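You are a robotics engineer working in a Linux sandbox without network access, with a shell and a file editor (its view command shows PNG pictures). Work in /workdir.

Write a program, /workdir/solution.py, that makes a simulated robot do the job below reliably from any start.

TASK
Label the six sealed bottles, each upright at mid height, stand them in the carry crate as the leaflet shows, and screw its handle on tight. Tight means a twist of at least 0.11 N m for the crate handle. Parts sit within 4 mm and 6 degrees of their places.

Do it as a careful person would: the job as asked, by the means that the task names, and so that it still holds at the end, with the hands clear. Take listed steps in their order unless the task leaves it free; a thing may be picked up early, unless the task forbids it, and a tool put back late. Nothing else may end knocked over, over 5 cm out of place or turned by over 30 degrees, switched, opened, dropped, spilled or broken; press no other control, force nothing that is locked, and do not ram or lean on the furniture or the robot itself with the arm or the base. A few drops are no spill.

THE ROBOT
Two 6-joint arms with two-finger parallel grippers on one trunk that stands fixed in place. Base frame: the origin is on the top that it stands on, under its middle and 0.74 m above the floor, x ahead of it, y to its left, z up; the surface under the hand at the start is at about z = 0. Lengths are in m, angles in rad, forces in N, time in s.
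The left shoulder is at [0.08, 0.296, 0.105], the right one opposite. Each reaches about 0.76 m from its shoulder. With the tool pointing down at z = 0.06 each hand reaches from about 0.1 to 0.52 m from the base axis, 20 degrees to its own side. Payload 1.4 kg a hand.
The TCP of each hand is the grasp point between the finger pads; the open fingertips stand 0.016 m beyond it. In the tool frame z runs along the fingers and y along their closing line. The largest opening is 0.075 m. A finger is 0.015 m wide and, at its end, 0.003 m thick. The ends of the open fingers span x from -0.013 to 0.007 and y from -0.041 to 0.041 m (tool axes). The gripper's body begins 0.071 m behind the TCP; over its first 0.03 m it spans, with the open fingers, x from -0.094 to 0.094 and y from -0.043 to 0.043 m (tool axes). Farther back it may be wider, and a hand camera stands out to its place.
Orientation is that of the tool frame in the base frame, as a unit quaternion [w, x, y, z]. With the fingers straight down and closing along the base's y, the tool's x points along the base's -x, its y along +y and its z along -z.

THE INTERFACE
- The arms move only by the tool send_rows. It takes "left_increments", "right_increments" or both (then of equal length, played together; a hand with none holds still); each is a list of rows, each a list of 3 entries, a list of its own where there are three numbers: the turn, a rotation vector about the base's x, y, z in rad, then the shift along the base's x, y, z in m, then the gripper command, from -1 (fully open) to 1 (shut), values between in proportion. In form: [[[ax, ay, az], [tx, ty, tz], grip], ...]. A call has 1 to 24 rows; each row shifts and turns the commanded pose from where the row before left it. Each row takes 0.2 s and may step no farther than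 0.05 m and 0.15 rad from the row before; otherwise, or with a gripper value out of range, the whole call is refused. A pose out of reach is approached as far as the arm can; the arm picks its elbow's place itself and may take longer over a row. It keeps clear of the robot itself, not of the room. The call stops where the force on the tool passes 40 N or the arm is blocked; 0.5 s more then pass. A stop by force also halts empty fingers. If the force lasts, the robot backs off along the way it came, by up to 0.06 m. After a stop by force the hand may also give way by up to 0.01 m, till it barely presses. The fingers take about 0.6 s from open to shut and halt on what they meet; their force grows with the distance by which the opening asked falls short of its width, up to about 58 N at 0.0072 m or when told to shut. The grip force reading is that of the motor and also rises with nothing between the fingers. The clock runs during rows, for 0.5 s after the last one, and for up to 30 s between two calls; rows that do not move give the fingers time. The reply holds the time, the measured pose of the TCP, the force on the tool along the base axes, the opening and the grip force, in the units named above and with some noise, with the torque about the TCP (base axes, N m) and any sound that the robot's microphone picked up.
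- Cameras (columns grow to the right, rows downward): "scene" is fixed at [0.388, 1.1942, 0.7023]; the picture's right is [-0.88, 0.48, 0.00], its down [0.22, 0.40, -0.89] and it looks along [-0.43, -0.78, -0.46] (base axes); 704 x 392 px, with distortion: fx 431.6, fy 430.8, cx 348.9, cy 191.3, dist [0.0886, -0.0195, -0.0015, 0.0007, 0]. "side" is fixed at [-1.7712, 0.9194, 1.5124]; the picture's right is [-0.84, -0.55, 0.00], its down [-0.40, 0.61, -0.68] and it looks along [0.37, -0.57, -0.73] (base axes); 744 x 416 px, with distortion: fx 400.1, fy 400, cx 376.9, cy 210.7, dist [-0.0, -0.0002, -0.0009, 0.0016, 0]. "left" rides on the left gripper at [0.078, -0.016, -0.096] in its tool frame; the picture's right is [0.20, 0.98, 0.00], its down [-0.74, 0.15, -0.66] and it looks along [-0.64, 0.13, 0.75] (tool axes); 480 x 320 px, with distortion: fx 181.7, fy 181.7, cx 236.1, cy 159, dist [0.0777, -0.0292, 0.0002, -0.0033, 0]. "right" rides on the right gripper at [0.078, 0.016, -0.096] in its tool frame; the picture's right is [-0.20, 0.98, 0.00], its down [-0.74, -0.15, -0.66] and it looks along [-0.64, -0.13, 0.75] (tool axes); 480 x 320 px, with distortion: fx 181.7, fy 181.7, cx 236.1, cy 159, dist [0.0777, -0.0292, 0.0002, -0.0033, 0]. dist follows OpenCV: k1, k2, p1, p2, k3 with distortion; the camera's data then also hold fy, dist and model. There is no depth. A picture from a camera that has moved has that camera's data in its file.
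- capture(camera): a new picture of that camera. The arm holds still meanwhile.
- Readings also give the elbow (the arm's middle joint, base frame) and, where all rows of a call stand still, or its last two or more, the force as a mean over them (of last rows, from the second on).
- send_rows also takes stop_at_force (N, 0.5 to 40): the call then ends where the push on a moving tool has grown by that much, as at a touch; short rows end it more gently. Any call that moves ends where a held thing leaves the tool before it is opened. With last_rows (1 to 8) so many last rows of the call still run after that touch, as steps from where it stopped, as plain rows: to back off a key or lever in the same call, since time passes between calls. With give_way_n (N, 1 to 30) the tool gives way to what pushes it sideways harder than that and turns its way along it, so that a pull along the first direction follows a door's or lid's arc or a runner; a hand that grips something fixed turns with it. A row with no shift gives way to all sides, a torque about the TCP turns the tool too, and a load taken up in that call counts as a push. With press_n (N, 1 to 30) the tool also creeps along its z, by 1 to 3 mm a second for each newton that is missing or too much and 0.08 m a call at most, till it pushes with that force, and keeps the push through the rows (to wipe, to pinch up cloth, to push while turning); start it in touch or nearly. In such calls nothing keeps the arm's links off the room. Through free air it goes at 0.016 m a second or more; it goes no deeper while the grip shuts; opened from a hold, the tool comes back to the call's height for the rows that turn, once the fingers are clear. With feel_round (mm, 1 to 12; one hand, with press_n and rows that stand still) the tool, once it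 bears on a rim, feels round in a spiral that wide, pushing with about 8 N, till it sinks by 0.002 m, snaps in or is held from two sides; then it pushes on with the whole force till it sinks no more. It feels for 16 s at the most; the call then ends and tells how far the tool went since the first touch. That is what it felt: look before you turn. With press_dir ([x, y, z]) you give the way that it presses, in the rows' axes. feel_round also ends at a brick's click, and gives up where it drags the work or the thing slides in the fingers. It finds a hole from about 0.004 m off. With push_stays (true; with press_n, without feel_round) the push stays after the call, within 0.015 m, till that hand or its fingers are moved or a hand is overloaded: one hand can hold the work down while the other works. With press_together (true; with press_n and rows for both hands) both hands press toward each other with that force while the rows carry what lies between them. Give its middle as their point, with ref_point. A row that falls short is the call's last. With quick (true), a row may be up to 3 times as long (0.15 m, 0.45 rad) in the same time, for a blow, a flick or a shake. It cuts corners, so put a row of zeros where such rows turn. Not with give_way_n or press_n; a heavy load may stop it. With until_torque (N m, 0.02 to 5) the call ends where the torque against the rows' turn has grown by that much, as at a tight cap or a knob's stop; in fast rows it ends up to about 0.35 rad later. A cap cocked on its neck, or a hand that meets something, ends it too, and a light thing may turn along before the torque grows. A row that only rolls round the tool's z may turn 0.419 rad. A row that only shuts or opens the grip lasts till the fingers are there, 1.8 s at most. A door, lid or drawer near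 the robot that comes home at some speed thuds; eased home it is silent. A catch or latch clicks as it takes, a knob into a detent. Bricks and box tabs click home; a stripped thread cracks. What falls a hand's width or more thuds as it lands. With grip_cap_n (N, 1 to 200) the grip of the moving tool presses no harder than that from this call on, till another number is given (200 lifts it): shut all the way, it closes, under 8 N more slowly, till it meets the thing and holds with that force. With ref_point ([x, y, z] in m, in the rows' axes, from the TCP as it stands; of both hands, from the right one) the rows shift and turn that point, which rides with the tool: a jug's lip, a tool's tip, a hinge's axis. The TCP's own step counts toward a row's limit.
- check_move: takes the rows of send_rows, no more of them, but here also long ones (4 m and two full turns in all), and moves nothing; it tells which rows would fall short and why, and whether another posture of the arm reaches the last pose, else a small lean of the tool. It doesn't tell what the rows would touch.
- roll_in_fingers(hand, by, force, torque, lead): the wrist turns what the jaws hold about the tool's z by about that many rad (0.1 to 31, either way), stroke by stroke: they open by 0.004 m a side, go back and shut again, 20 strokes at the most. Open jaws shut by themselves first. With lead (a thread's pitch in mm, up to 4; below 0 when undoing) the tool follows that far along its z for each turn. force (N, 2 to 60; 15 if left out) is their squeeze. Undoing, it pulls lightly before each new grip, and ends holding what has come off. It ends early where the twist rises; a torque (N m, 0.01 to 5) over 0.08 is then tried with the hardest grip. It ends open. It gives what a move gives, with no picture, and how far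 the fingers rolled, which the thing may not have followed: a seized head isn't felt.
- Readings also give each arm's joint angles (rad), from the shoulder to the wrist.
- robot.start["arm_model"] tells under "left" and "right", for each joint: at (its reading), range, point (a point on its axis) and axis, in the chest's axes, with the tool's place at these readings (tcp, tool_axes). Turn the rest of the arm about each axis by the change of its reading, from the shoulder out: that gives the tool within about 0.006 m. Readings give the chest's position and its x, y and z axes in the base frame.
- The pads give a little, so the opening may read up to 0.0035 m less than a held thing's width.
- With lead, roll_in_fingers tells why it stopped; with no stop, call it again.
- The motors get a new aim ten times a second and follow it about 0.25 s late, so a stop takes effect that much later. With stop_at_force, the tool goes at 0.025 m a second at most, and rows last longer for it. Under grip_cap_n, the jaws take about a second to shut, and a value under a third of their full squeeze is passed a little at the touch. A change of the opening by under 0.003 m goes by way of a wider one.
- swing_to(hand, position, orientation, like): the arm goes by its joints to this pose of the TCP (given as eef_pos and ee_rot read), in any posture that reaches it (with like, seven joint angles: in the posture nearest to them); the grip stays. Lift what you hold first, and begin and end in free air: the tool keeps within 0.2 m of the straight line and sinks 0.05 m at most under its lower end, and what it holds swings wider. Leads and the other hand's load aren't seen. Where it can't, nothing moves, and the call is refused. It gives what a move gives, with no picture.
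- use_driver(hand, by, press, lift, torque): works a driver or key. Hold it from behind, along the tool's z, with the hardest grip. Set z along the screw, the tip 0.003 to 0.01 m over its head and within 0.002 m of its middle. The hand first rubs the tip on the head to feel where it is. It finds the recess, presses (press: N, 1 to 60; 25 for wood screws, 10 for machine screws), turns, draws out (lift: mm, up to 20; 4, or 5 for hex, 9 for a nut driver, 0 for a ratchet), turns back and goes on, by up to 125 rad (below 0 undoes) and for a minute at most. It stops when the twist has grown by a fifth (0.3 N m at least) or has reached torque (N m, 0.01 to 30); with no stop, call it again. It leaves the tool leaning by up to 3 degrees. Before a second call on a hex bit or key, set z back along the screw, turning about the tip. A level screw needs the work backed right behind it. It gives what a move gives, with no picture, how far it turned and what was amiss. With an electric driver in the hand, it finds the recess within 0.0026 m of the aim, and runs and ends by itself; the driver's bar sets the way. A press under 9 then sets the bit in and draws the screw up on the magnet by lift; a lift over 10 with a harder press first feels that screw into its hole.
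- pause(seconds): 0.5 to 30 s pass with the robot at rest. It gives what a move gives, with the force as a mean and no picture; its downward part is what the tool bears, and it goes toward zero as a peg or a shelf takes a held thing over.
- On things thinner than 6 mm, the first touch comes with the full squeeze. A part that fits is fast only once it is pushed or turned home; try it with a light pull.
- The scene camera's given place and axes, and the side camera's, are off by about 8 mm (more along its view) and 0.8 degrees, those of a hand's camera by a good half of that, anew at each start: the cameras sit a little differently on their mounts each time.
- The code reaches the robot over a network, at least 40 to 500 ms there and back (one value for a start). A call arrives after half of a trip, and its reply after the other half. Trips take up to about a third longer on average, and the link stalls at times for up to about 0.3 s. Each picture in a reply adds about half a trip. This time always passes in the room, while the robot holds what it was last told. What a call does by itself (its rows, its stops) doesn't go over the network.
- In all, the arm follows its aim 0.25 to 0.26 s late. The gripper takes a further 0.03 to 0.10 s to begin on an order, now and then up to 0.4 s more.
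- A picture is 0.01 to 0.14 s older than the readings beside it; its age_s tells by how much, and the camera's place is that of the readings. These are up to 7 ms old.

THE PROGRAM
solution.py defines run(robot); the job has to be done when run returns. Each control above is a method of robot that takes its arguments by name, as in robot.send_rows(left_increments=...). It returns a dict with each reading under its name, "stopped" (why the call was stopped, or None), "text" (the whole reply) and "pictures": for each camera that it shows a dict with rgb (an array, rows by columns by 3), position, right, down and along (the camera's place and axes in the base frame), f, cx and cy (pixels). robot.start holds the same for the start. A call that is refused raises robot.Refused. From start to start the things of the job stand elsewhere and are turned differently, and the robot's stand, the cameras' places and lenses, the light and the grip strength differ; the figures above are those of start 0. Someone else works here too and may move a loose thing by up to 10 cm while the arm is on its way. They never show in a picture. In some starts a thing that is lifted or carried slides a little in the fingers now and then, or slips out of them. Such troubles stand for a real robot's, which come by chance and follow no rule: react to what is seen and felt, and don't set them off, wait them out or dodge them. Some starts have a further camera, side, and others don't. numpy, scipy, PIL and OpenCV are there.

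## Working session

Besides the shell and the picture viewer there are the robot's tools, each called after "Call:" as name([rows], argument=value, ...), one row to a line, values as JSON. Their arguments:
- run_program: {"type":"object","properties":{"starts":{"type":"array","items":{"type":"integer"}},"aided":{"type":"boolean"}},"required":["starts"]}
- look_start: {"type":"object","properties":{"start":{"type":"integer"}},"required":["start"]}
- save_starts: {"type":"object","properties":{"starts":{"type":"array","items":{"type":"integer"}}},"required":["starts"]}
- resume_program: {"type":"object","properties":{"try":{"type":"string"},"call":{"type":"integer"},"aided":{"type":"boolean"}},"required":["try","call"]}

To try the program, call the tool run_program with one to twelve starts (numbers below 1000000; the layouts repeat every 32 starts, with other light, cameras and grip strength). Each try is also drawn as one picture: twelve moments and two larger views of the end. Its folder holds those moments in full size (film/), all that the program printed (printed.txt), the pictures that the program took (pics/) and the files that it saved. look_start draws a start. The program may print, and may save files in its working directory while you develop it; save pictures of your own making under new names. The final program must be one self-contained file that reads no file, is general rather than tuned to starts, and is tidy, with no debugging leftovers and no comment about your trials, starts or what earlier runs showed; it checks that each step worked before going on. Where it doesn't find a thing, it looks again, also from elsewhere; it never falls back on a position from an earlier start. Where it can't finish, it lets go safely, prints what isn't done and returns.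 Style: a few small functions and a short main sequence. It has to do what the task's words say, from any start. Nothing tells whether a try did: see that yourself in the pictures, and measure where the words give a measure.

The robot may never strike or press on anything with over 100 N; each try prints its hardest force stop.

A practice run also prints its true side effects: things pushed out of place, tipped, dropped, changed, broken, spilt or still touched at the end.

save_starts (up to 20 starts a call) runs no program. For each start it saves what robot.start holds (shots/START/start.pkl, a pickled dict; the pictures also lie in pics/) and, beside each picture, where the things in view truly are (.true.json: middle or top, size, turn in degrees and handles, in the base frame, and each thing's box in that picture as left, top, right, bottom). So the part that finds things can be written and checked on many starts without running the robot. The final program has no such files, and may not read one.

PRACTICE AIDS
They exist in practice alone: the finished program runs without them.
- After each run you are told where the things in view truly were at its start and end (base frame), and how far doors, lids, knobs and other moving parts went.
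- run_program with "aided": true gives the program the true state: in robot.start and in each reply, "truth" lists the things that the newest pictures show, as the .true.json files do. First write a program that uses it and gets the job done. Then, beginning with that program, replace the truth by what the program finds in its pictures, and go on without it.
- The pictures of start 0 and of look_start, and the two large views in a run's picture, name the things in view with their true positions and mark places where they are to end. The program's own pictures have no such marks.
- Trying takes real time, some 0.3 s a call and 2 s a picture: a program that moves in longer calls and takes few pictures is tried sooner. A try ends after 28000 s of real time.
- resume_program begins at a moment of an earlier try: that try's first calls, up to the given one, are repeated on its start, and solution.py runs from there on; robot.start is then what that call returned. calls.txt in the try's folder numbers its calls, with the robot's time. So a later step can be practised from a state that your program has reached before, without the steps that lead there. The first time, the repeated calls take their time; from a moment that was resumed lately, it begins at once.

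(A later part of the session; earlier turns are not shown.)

```bash
cd /workdir; wc -l src/*.py; cat src/a_*.py src/b_*.py src/c_*.py
```

```text
  161 src/a_base.py
  148 src/b_shapes.py
  244 src/c_vision.py
  179 src/d_search.py
  271 src/e_motion.py
  213 src/f_survey.py
  222 src/g_bottles.py
  156 src/h_labels.py
  131 src/i_crate.py
  149 src/j_handle.py
   71 src/k_main.py
 1945 total
"""Label six bottles, stand them in the carry crate and screw its handle on.

The left arm does the job and looks with its own camera. Poses are 4 x 4
matrices in the base frame; lengths are in m and angles in rad.
"""
from itertools import combinations, islice, product
from types import SimpleNamespace as Plan

import cv2
import numpy as np
from scipy.spatial.transform import Rotation

DEG = np.pi / 180
MM = 0.001


class Setback(Exception):
    """A step did not work; the table has to be looked at again."""


# ---------------------------------------------------------------- geometry

def turn(axis, angle):
    """Rotation about x, y or z (0, 1, 2) as a pose; angle may be an array."""
    j, k = (axis + 1) % 3, (axis + 2) % 3
    T = np.zeros(np.shape(angle) + (4, 4))
    T[..., axis, axis] = T[..., 3, 3] = 1
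    T[..., j, j] = T[..., k, k] = np.cos(angle)
    T[..., k, j], T[..., j, k] = np.sin(angle), -np.sin(angle)
    return T


def shift(x=0.0, y=0.0, z=0.0):
    T = np.eye(4)
    T[:3, 3] = x, y, z
    return T


def twist(v):
    """Pose from a shift and a rotation vector."""
    T = shift(*v[:3])
    T[:3, :3] = cv2.Rodrigues(np.array(v[3:6], float))[0]
    return T


def inv(T):
    return np.linalg.inv(T)


def apply(T, points):
    return np.asarray(points) @ T[:3, :3].T + T[:3, 3]


def unit(v):
    return v / (np.linalg.norm(v, axis=-1, keepdims=True) + 1e-12)


def wrap(angle):
    return (angle + np.pi) % (2 * np.pi) - np.pi


def heading(v):
    return np.arctan2(v[1], v[0])


def on_table(x, y, yaw=0.0):
    return shift(x, y) @ turn(2, yaw)


def about(point, T):
    """The move T with point as its origin."""
    return shift(*point) @ T @ shift(*-point)


def step_between(A, B):
    """Shift and rotation vector, along the base's axes, that take A to B."""
    return B[:3, 3] - A[:3, 3], Rotation.from_matrix(B[:3, :3] @ A[:3, :3].T).as_rotvec()


def least_squares(residuals, x, prior, sigma, scale, rounds=6):
    """One linearised, outlier-proof step of a fit that is tied to a prior."""
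    r = residuals(x)
    J = np.array([(residuals(x + 1e-5 * e) - r) / 1e-5 for e in np.eye(len(x))]).T
    d, tie = np.zeros(len(x)), 1 / np.asarray(sigma) ** 2
    for _ in range(rounds):
        weighted = J.T / (1 + ((r + J @ d) / scale) ** 2)
        d = -np.linalg.solve(weighted @ J + np.diag(tie), weighted @ r + (x - prior) * tie)
    return x + d, r + J @ d


# -------------------------------------------------------------- kinematics

SIDE = {"left": 1, "right": -1}
BASE = np.array([0.06, 0.3])
Q_LOW = np.array([-2.583, -1.536, 0.35, -1.536, 0.035, -2.059])
Q_HIGH = np.array([3.019, 2.059, 3.054, 1.536, 3.107, 2.059])
UPPER, FORE, CRANK, WRIST = 0.264, 0.245, 0.06, 0.074
TCP = shift(0.044, 0, 0.1663)


def link_frames(q, side=1):
    """Frames of upper arm, forearm, wrist and tool; q may hold many postures."""
    q = np.moveaxis(np.asarray(q, float), -1, 0)
    upper = shift(BASE[0], BASE[1] * side, 0.105) @ turn(2, -side * q[0]) @ shift(0.02) @ turn(1, q[1])
    fore = upper @ shift(z=UPPER) @ turn(1, q[2])
    wrist = fore @ shift(-CRANK, 0, FORE) @ turn(1, q[3])
    hand = wrist @ shift(z=WRIST) @ turn(0, -side * q[4]) @ turn(1, q[5]) @ turn(0, side * np.pi / 2)
    return upper, fore, wrist, hand @ TCP


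def fk(q, side=1):
    return link_frames(q, side)[-1]


def ik(T, side=1):
    """Joint angles for a tool pose; NaN where the arm is too short."""
    centre = T[:3, 3] - T[:3, :3] @ TCP[:3, 3] - [BASE[0], BASE[1] * side, 0.105]
    M = turn(2, -heading(centre)) @ T @ turn(0, -side * np.pi / 2)
    lean = np.arctan2(-side * M[0, 1], -side * M[2, 1])
    x = np.hypot(*centre[:2]) - 0.02 - WRIST * np.sin(lean)
    z = centre[2] - WRIST * np.cos(lean)
    fore = np.hypot(CRANK, FORE)
    c = (x * x + z * z - UPPER ** 2 - fore ** 2) / (2 * UPPER * fore)
    bend = np.arccos(c) if abs(c) <= 1 else np.nan
    q2 = np.arctan2(x, z) - np.arctan2(fore * np.sin(bend), UPPER + fore * c)
    q3 = bend + np.arctan2(CRANK, FORE)
    return np.array([-side * heading(centre), q2, q3, wrap(lean - q2 - q3),
                     np.arccos(np.clip(M[1, 1], -1, 1)), np.arctan2(-side * M[1, 0], side * M[1, 2])])


def joint_room(q):
    """Angle left to the nearest joint limit, below zero when out of reach. A stretched elbow needs far more of it."""
    return np.nan_to_num(np.minimum((q - Q_LOW) * [1, 1, 0.16, 1, 1, 1], Q_HIGH - q), nan=-1.0).min(-1)


def tool_pose(point, yaw, pitch=0.0, roll=0.0):
    """Fingers down, facing along yaw, then swung forward by pitch and rolled."""
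    return shift(*point) @ turn(2, yaw) @ turn(1, np.pi - pitch) @ turn(2, roll)


def base_error(offsets):
    """Errors of the joint readings turn the tool, but hardly shift it where the readings were zeroed."""
    zeroed = ik(tool_pose([0.38, 0.3, 0.2], 0, 10 * DEG))
    return shift(*(fk(zeroed) - fk(zeroed + offsets))[:3, 3] + [-0.002, 0, 0.003])


def facing(T):
    """The yaw of a tool pose."""
    return heading(T[:3, 1]) - np.pi / 2


def bearing(point):
    return heading(point[:2] - BASE)


def reach(point):
    return np.linalg.norm(point[:2] - BASE)


def polar(angle, radius, z):
    return np.array([*(BASE + radius * np.array([np.cos(angle), np.sin(angle)])), z])
# ------------------------------------------------------------------ shapes

def patch(x, y):
    """Points that fill a level rectangle given by its spans in mm."""
    return MM * np.array([[u, v, 0] for u in np.arange(x[0], x[1] + 1, 4) for v in np.arange(y[0], y[1] + 1, 4)])


def stroke(a, b, spacing=0.005):
    """Points along an edge, each followed by the edge's direction."""
    a, b = np.array(a, float), np.array(b, float)
    n = max(2, int(np.linalg.norm(b - a) / spacing))
    return np.c_[a + np.outer((np.arange(n) + 0.5) / n, b - a), np.tile(unit(b - a), (n, 1))]


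def ring(radius, z, n=32):
    a = np.arange(n) * 2 * np.pi / n
    return np.c_[radius * np.cos(a), radius * np.sin(a), z + 0 * a, -np.sin(a), np.cos(a), 0 * a]


def carried(T, edges):
    return np.c_[apply(T, edges[:, :3]), edges[:, 3:] @ T[:3, :3].T]


class Solid:
    """A box, or a cylinder round the z axis, given by its spans in mm."""

    def __init__(self, x, y, z, is_round=False):
        self.low, self.high = np.sort([x, y, z]).T * MM
        self.is_round = is_round
        corners = [np.where(c, self.high, self.low) for c in np.ndindex(2, 2, 2)]
        self.box = np.vstack([stroke(a, b) for a, b in combinations(corners, 2)
                              if (a != b).sum() == 1 and np.linalg.norm(a - b) > 0.005])

    def edges(self, eye):
        if not self.is_round:
            return self.box
        r, (z0, z1) = self.high[0], (self.low[2], self.high[2])
        spread = np.arccos(min(1, r / np.hypot(*eye[:2])))
        flanks = [r * np.array([np.cos(a), np.sin(a)]) for a in heading(eye) + np.array([spread, -spread])]
        return np.vstack([ring(r, z0), ring(r, z1)] + [stroke([*f, z0], [*f, z1], 0.004) for f in flanks])

    def core(self):
        """Points well inside the outline, from wherever it is seen."""
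        steps = np.array(list(np.ndindex(5, 5, 5))) / 2 - 1
        return (self.high + self.low) / 2 + steps * (self.high - self.low) * (0.25 if self.is_round else 0.45)

    def hides(self, points, eye, grow):
        d = eye - points + 1e-9
        a, b = (self.low - grow - points) / d, (self.high + grow - points) / d
        near, far = np.minimum(a, b).max(1), np.maximum(a, b).min(1)
        if self.is_round:
            p, d = points[:, :2], d[:, :2]
            t = -(p * d).sum(1) / (d * d).sum(1)
            inside = (self.high[0] + grow) ** 2 - ((p + t[:, None] * d) ** 2).sum(1)
            half = np.sqrt(np.maximum(inside, 0) / (d * d).sum(1))
            near, far = np.maximum(near, t - half), np.minimum(far, t + half)
        return np.minimum(far, 1) > np.maximum(near, 0)

    def distance(self, points):
        out = abs(points - (self.low + self.high) / 2) - (self.high - self.low) / 2
        if self.is_round:
            out = np.stack([np.hypot(points[..., 0], points[..., 1]) - self.high[0], out[..., 2]], -1)
        return np.linalg.norm(np.maximum(out, 0), axis=-1) + np.minimum(out.max(-1), 0)


def cylinder(radius, z):
    return Solid((-radius, radius), (-radius, radius), z, True)


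def slab(x, y, z):
    return Solid((-x, x), (-y, y), z)


class Shape:
    """What a thing looks like (solids and further edges; none at the height soft) and the room it takes."""

    def __init__(self, solids, bulk=None, lines=(), soft=None):
        self.solids, self.bulk, self.lines, self.soft = solids, bulk or solids, list(lines), soft
        self.middle = (np.min([s.low for s in self.bulk], 0) + np.max([s.high for s in self.bulk], 0)) / 2

    def edges(self, eye):
        edges = np.vstack([s.edges(eye) for s in self.solids] + self.lines)
        hidden = [s.hides(edges[:, :3], eye, -0.0001) for s in self.solids]
        return edges[~np.any(hidden + [edges[:, 2] == self.soft], 0)]


class Thing:
    def __init__(self, shape, pose, colour=None):
        self.shape, self.pose, self.colour = shape, pose, colour
        self.labelled = self.spin_known = False

    @property
    def middle(self):
        return apply(self.pose, self.shape.middle)

    @property
    def upright(self):
        return self.pose[2, 2] > 0.7

    @property
    def place(self):
        return self.pose[:3, 3]

    def point(self, x=0.0, y=0.0, z=0.0):
        return apply(self.pose, [x, y, z])

    def distance(self, points):
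        local = apply(inv(self.pose), points)
        return np.min([s.distance(local) for s in self.shape.bulk], 0)

    def hides(self, points, eye):
        back = inv(self.pose)
        return np.any([s.hides(apply(back, points), apply(back, eye), 0.002) for s in self.shape.bulk], 0)


def label_edges():
    """A label is a shell round the y axis with the bottle's radius; its crown is the origin."""
    a = np.linspace(-0.76, 0.76, 12)
    arc = np.c_[0.0252 * np.sin(a), 0 * a, 0.0252 * (np.cos(a) - 1), np.cos(a), 0 * a, -np.sin(a)]
    half = np.vstack([carried(shift(y=-0.02), arc), stroke([0.0185, -0.02, -0.008], [0.0185, 0.02, -0.008], 0.003)])
    return np.vstack([half, carried(turn(2, np.pi), half)])


def vee_edges(x):
    return np.vstack([stroke([u, 0, 0.0067], [u, y, 0.0285]) for u in (x - 0.006, x + 0.006) for y in (-0.029, 0.029)])


SIGNS = (1, -1)
CAP_HEIGHT, LABEL_HEIGHT, RIM = 0.149, 0.077, 0.045
SLOTS = [shift(x, y, 0.046) for x in (-0.033, 0.033) for y in (-0.055, 0, 0.055)]
CELLS = [on_table(x, 0.035 * s, s * np.pi / 2) @ shift(z=0.003) for s in SIGNS for x in (-0.056, 0, 0.056)]
BOTTLE = Shape([cylinder(23.6, (2, 115)), cylinder(16.35, (137.4, 156.8))], [cylinder(25, (0, 128)), cylinder(17, (128, 157))],
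               soft=115 * MM)
CLOSE_EDGES = np.vstack([stroke([0.0237, -0.009, 0.025], [0.0237, 0.009, 0.025], 0.0013),
                         ring(0.01635, 0.1374, 90), ring(0.01635, 0.1568, 90)])
LABEL = Shape([], [slab(19, 20, (-8, 0))], [label_edges()])
RACK = Shape([slab(60, 88.5, (0, 8))] + [Solid((29 * s, 37 * s), (-81.5, 81.5), (8, 44.5)) for s in SIGNS])
CRADLE = Shape([slab(75, 36, (0, 6)), Solid((-74, -66), (-20, 20), (6, 35))]
               + [Solid((x - 6, x + 6), (29 * s, 33.6 * s), (6, 28.5)) for x in (-50.7, 35) for s in SIGNS],
               [slab(75, 36, (0, 6)), Solid((-74, -44), (-34, 34), (6, 35)), Solid((29, 41), (-34, 34), (6, 30))],
               [vee_edges(-0.0507), vee_edges(0.035)])
CRATE = Shape([slab(85, 64, (0, 3)), slab(83, 8, (3, 45)), cylinder(4, (45, 62))]
              + [Solid((82.5 * s, 86.3 * s), (-65.7, 65.7), (3, 45)) for s in SIGNS]
              + [Solid((-86.3, 86.3), (62 * s, 65.7 * s), (3, 45)) for s in SIGNS]
              + [Solid((27 * s, 29 * s), (-62, 62), (3, 45)) for s in SIGNS],
              [slab(86.3, 65.7, (0, 45)), cylinder(4, (45, 62))])
HANDLE = Shape([cylinder(6.5, (0, 138)), slab(29, 7.5, (138, 156))])
STAND = Shape([cylinder(30, (0, 9)), cylinder(18, (9, 40))])
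# ------------------------------------------------------------------ camera

def camera_pose(right, down, along, position):
    U, _, V = np.linalg.svd(np.array([right, down, along], float).T)
    T = shift(*position)
    T[:3, :3] = U @ V
    return T


MOUNT = camera_pose([0.2025, 0.9793, 0], [-0.7385, 0.1527, -0.6567], [-0.6431, 0.1331, 0.7542],
                    [0.078, -0.0162, -0.0966])
FINGER = np.array([[7.5, 22.3, -50], [7.1, 6.6, -11], [6.9, 2.2, 15],
                   [-6.8, 0, 15.8], [-19.6, 0, 0], [-45.1, 0, -37]]) * MM


def gripper_outline(gap):
    """Edges of the gripper against the background, in tool axes."""
    def part(a, b):
        return stroke(0.9 * a + 0.1 * b, 0.9 * b + 0.1 * a, 0.0025)
    near, far = (FINGER + [0, gap / 2, 0]) * [1, -1, 1], FINGER + [0, gap / 2, 0]
    edges = [part(np.array([0.6, -4, -68.8]) * MM, np.array([0.6, -26, -68.8]) * MM),
             part(far[0] + [-0.0006, 0, -0.018], far[0] + [-0.0006, 0, -0.005])]
    for a in (0, 1, 3, 4):
        edges += [part(far[a], far[a + 1]), part(near[a + 1], near[a])]
    return np.vstack(edges)


def gripper_parts(gap):
    """Corner points of convex pieces that together cover the gripper."""
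    levels = [(-7, 7.5, 2.5, 16), (-28, 7.5, 7, -11), (-55, 8, 23, -50), (-85, 16, 25, -58), (-85, 16, 25, -90)]
    cuts = [np.array([[x, y + gap / 2 / MM, z] for x in (back, front) for y in (0, width)]) * MM
            for back, front, width, z in levels]
    parts = [np.vstack(pair) * [1, s, 1] for pair in zip(cuts, cuts[1:]) for s in SIGNS]
    return parts + [np.array([[x, y, z] for x in (-40, 16) for y in (-45, 45) for z in (-60, -105)]) * MM]


def sample(image, pixels):
    """Image values at an array of pixel positions."""
    flat = pixels.reshape(-1, 2).astype(np.float32)
    padded = np.vstack([flat, np.zeros((-len(flat) % 256 + 256, 2), np.float32)]).reshape(-1, 256, 2)
    values = cv2.remap(image, padded, None, cv2.INTER_LINEAR, borderMode=cv2.BORDER_REPLICATE)
    return values.reshape(-1, *image.shape[2:])[:len(flat)].reshape(pixels.shape[:-1] + image.shape[2:])


class View:
    """A picture of the hand camera and where it was taken from."""

    def __init__(self, picture, gap):
        self.rgb, self.gap = np.asarray(picture["rgb"]), gap
        self.smooth = cv2.GaussianBlur(self.rgb.astype(np.float32), (0, 0), 0.6)
        self.hues = hue_maps(self.smooth)
        self.focal = np.array([picture["f"], picture.get("fy", picture["f"])])
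        self.centre = np.array([picture["cx"], picture["cy"]])
        self.dist = np.array(picture.get("dist", np.zeros(5)), float)
        self.q = ik(camera_pose(*(picture[k] for k in ("right", "down", "along", "position"))) @ inv(MOUNT))
        self.place(fk(self.q), MOUNT)

    def place(self, tool, mount):
        """Put the camera where the calibration says and mask out the gripper."""
        self.tool, self.pose = tool, tool @ mount
        self.eye, self.back = self.pose[:3, 3], inv(self.pose)
        mask = np.zeros(self.rgb.shape[:2], np.uint8)
        for part in gripper_parts(self.gap):
            cv2.fillConvexPoly(mask, cv2.convexHull(self.pixels(apply(inv(mount), part)).round().astype(np.int32)), 1)
        mask[[0, -1]] = mask[:, [0, -1]] = 1
        self.clear = 1 - cv2.dilate(mask, np.ones((5, 5))).astype(np.float32)

    def pixels(self, points):
        """Pixels of points given in the camera's axes."""
        xy = points[..., :2] / np.maximum(points[..., 2:], 1e-4)
        xy = xy / np.maximum(1, np.linalg.norm(xy, axis=-1, keepdims=True) / 1.8)
        k1, k2, p1, p2, k3 = self.dist
        r2 = (xy ** 2).sum(-1, keepdims=True)
        skew = 2 * xy.prod(-1, keepdims=True) * [p1, p2] + (r2 + 2 * xy ** 2) * [p2, p1]
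        return (xy * (1 + r2 * (k1 + r2 * (k2 + r2 * k3))) + skew) * self.focal + self.centre

    def project(self, points):
        return self.pixels(apply(self.back, points))

    def rays(self, pixels):
        """Directions of pixels in the camera's axes."""
        K = np.vstack([np.c_[np.diag(self.focal), self.centre], [0, 0, 1]])
        xy = cv2.undistortPoints(np.array(pixels, float).reshape(-1, 1, 2), K, self.dist)[:, 0]
        return unit(np.c_[xy, np.ones(len(xy))])

    def shows(self, points, others=()):
        seen = sample(self.clear, self.project(points)) > 0.9
        for other in others:
            seen &= ~other.hides(points, self.eye)
        return seen

    def normals(self, edges):
        at = self.project(edges[:, :3])
        along = unit(self.project(edges[:, :3] + 1e-4 * edges[:, 3:]) - at)
        return at, along[:, ::-1] * [-1, 1]

    def match(self, edges, span, image=None, least=6.0):
        """The strongest picture edge within span pixels of each model point: place, normal, found."""
        at, normal = self.normals(edges)
        s = np.arange(-span - 1, span + 1.01, 0.5)
        across = at[:, None] + s[:, None] * normal[:, None]
        along = (normal[:, ::-1] * [1, -1])[:, None]
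        values = sum(sample(self.smooth if image is None else image, across + k * along) for k in (-1, 0, 1)) / 3
        rise, s = values[:, 2:] - values[:, :-2], s[1:-1]
        strength = np.linalg.norm(rise, axis=2) if rise.ndim == 3 else rise
        k = np.clip(np.argmax(strength * (1 - 0.5 * (s / span) ** 2), 1), 1, len(s) - 2)
        a, b, c = (strength[np.arange(len(k)), k + j] for j in (-1, 0, 1))
        offset = s[k] + 0.5 * np.clip((a - c) / (2 * (a - 2 * b + c) - 1e-9), -1, 1)
        return at + offset[:, None] * normal, normal, (b > least) & (b >= a) & (b >= c)


# ------------------------------------------------------------- calibration

JOINT_SPREAD = np.array([0.3, 0.3, 1.5, 1.5, 1.5, 2]) * DEG


def find_mount(views):
    """Where the camera really sits, from the gripper's outline in the median picture."""
    view = views[0]
    median = np.median([v.smooth.mean(2) for v in views], 0).astype(np.float32)
    outline = gripper_outline(view.gap)
    world = carried(view.pose @ inv(MOUNT), outline)
    normal = view.normals(world)[1]
    moves = (np.array(list(np.ndindex(21, 21, 21))) - 10) * 0.0016
    at = view.pixels(apply(inv(MOUNT), outline[:, :3] - moves[:, None]))
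    contrast = np.log((sample(median, at + 2 * normal) + 10) / (sample(median, at - 2 * normal) + 10))
    x = np.r_[moves[np.clip(contrast, -0.5, 0.5).mean(1).argmax()], 0, 0, 0]

    def mount(x):
        return shift(*(MOUNT[:3, 3] + x[:3])) @ twist(np.r_[0, 0, 0, x[3:]]) @ shift(*-MOUNT[:3, 3]) @ MOUNT

    for span in (5, 3, 2, 2):
        at, normal, ok = view.match(carried(view.pose @ inv(mount(x)), outline), span, median, 3)
        x, _ = least_squares(lambda x: ((view.pixels(apply(inv(mount(x)), outline[:, :3])) - at) * normal).sum(1)[ok],
                             x, 0 * x, [0.008] * 3 + [0.01] * 3, span * 0.3)
    return mount(x)


def features(view):
    """Rays, descriptors and blueness of a view's features, with extra ones on the faint table top."""
    mask = cv2.erode(view.clear.astype(np.uint8), np.ones((9, 9)))
    colour = cv2.GaussianBlur(view.smooth, (0, 0), 1.5)
    blue = (colour[..., 2] > 1.12 * colour[..., 0]) & (colour[..., 2] > 60) & (colour[..., 2] < 235)
    blue = cv2.erode(blue.astype(np.uint8), np.ones((7, 7))) & mask
    grey = cv2.cvtColor(view.rgb, cv2.COLOR_RGB2GRAY)
    points = cv2.SIFT_create(contrastThreshold=0.02).detect(grey, mask - blue)
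    points += cv2.SIFT_create(contrastThreshold=0.003).detect(grey, blue)
    points, codes = cv2.SIFT_create().compute(grey, points)
    if len(points) < 3:
        return None
    at = np.array([p.pt for p in points])
    return view.rays(at), codes, sample(blue, at)


def feature_matches(views):
    """Rows of (view, other view, ray, other ray, on the table) for features that two views share."""
    found, rows = [features(view) for view in views], []
    for i, j in combinations(range(len(views)), 2):
        if found[i] and found[j] and views[i].pose[:3, 2] @ views[j].pose[:3, 2] > 0:
            (rays, codes, blue), (rays2, codes2, blue2) = found[i], found[j]
            rows += [[i, j, *rays[a.queryIdx], *rays2[a.trainIdx], blue[a.queryIdx] & blue2[a.trainIdx]]
                     for a, b in cv2.BFMatcher().knnMatch(codes, codes2, k=2) if a.distance < 0.75 * b.distance]
    return np.array(rows)[::len(rows) // 3000 + 1]


def calibrate(views):
    """Find the camera's mount and the errors of the joint readings; place the views."""
    mount = find_mount(views)
    for view in views:
        view.place(view.tool, mount)
    rows, q = feature_matches(views), np.array([v.q for v in views])

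    def tools(x):
        return base_error(x[:6]) @ fk(q + x[:6] + x[6:].reshape(-1, 6))

    def misses(x):
        first, second = (tools(x) @ mount)[rows[:, :2].T.astype(int)]
        a = np.einsum("nij,nj->ni", first[:, :3, :3], rows[:, 2:5])
        b = np.einsum("nij,nj->ni", second[:, :3, :3], rows[:, 5:8])
        base = second[:, :3, 3] - first[:, :3, 3]
        ta, tb = np.cross(base, a), np.cross(base, b)
        skew = (a * tb).sum(1) / np.sqrt((ta ** 2 + tb ** 2).sum(1) + 1e-12)
        landed = unit(a * (first[:, 2, 3] / np.maximum(-a[:, 2], 0.05))[:, None] - base)
        slide = ((landed - b) * unit(np.cross(tb, b))).sum(1)
        return views[0].focal[0] * np.r_[skew, slide[rows[:, 8] > 0]]

    x = np.zeros(6 + q.size)
    for scale in (6, 4, 2.5, 1.5, 0.8, 0.5):
        x, _ = least_squares(misses, x, 0 * x, np.r_[JOINT_SPREAD, np.full(q.size, 0.003)], scale)
    for view, tool in zip(views, tools(x)):
        view.place(tool, mount)
    return x[:6], mount


# ---------------------------------------------------------------- edge fit

def model_edges(view, parts, pose, others):
    """The edges of parts, given as (shape, place in the model), that a view shows; in the model's axes."""
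    placed, shown = [Thing(shape, pose @ T) for shape, T in parts], []
    for thing, (shape, T) in zip(placed, parts):
        edges = carried(T, shape.edges(apply(inv(thing.pose), view.eye)))
        shown.append(edges[view.shows(apply(pose, edges[:, :3]), [*others, *(t for t in placed if t is not thing)])])
    return np.vstack(shown)


def fit_edges(views, parts, pose_of, x, sigma, spans, others=()):
    """Move a model onto the pictures' edges; pose_of turns the unknowns x into its pose.

    Gives that pose and the share of the edges in view that are there.
    """
    hits = 0.0
    for span in spans:
        pose = pose_of(x)
        shown = [(view, model_edges(view, parts, pose, others)) for view in views]
        found = [(view, edges[:, :3], *view.match(carried(pose, edges), span)) for view, edges in shown if len(edges)]
        if not found:
            break
        ok = np.concatenate([f[-1] for f in found])

        def misses(x):
            T = pose_of(x)
            return np.concatenate([((v.project(apply(T, p)) - at) * n).sum(1) for v, p, at, n, _ in found])[ok]

        x, r = least_squares(misses, x, 0 * x, sigma, max(0.4, span * 0.2))
        hits = (abs(r) < 0.8).sum() / (len(ok) + 10)
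    return pose_of(x), hits


def edge_support(view, parts, poses, others):
    """For each of some similar poses, how strong the picture's edges are along those of a model."""
    middle = poses[len(poses) // 2]
    edges = model_edges(view, parts, middle, others)
    if not len(edges):
        return np.zeros(len(poses))
    edges = edges[::len(edges) // 150 + 1]
    at = view.project(edges[:, :3] @ np.swapaxes(poses[:, :3, :3], 1, 2) + poses[:, None, :3, 3])
    normal = view.normals(carried(middle, edges))[1]
    rise = np.linalg.norm(sample(view.smooth, at + 1.5 * normal) - sample(view.smooth, at - 1.5 * normal), axis=2)
    return (sample(view.clear, at) * rise / (rise + 30)).mean(1)


def lattice(*spans):
    """All combinations of values, each given as (first, last, step)."""
    return np.array(list(product(*(np.arange(a, b + step / 2, step) for a, b, step in spans))))
```

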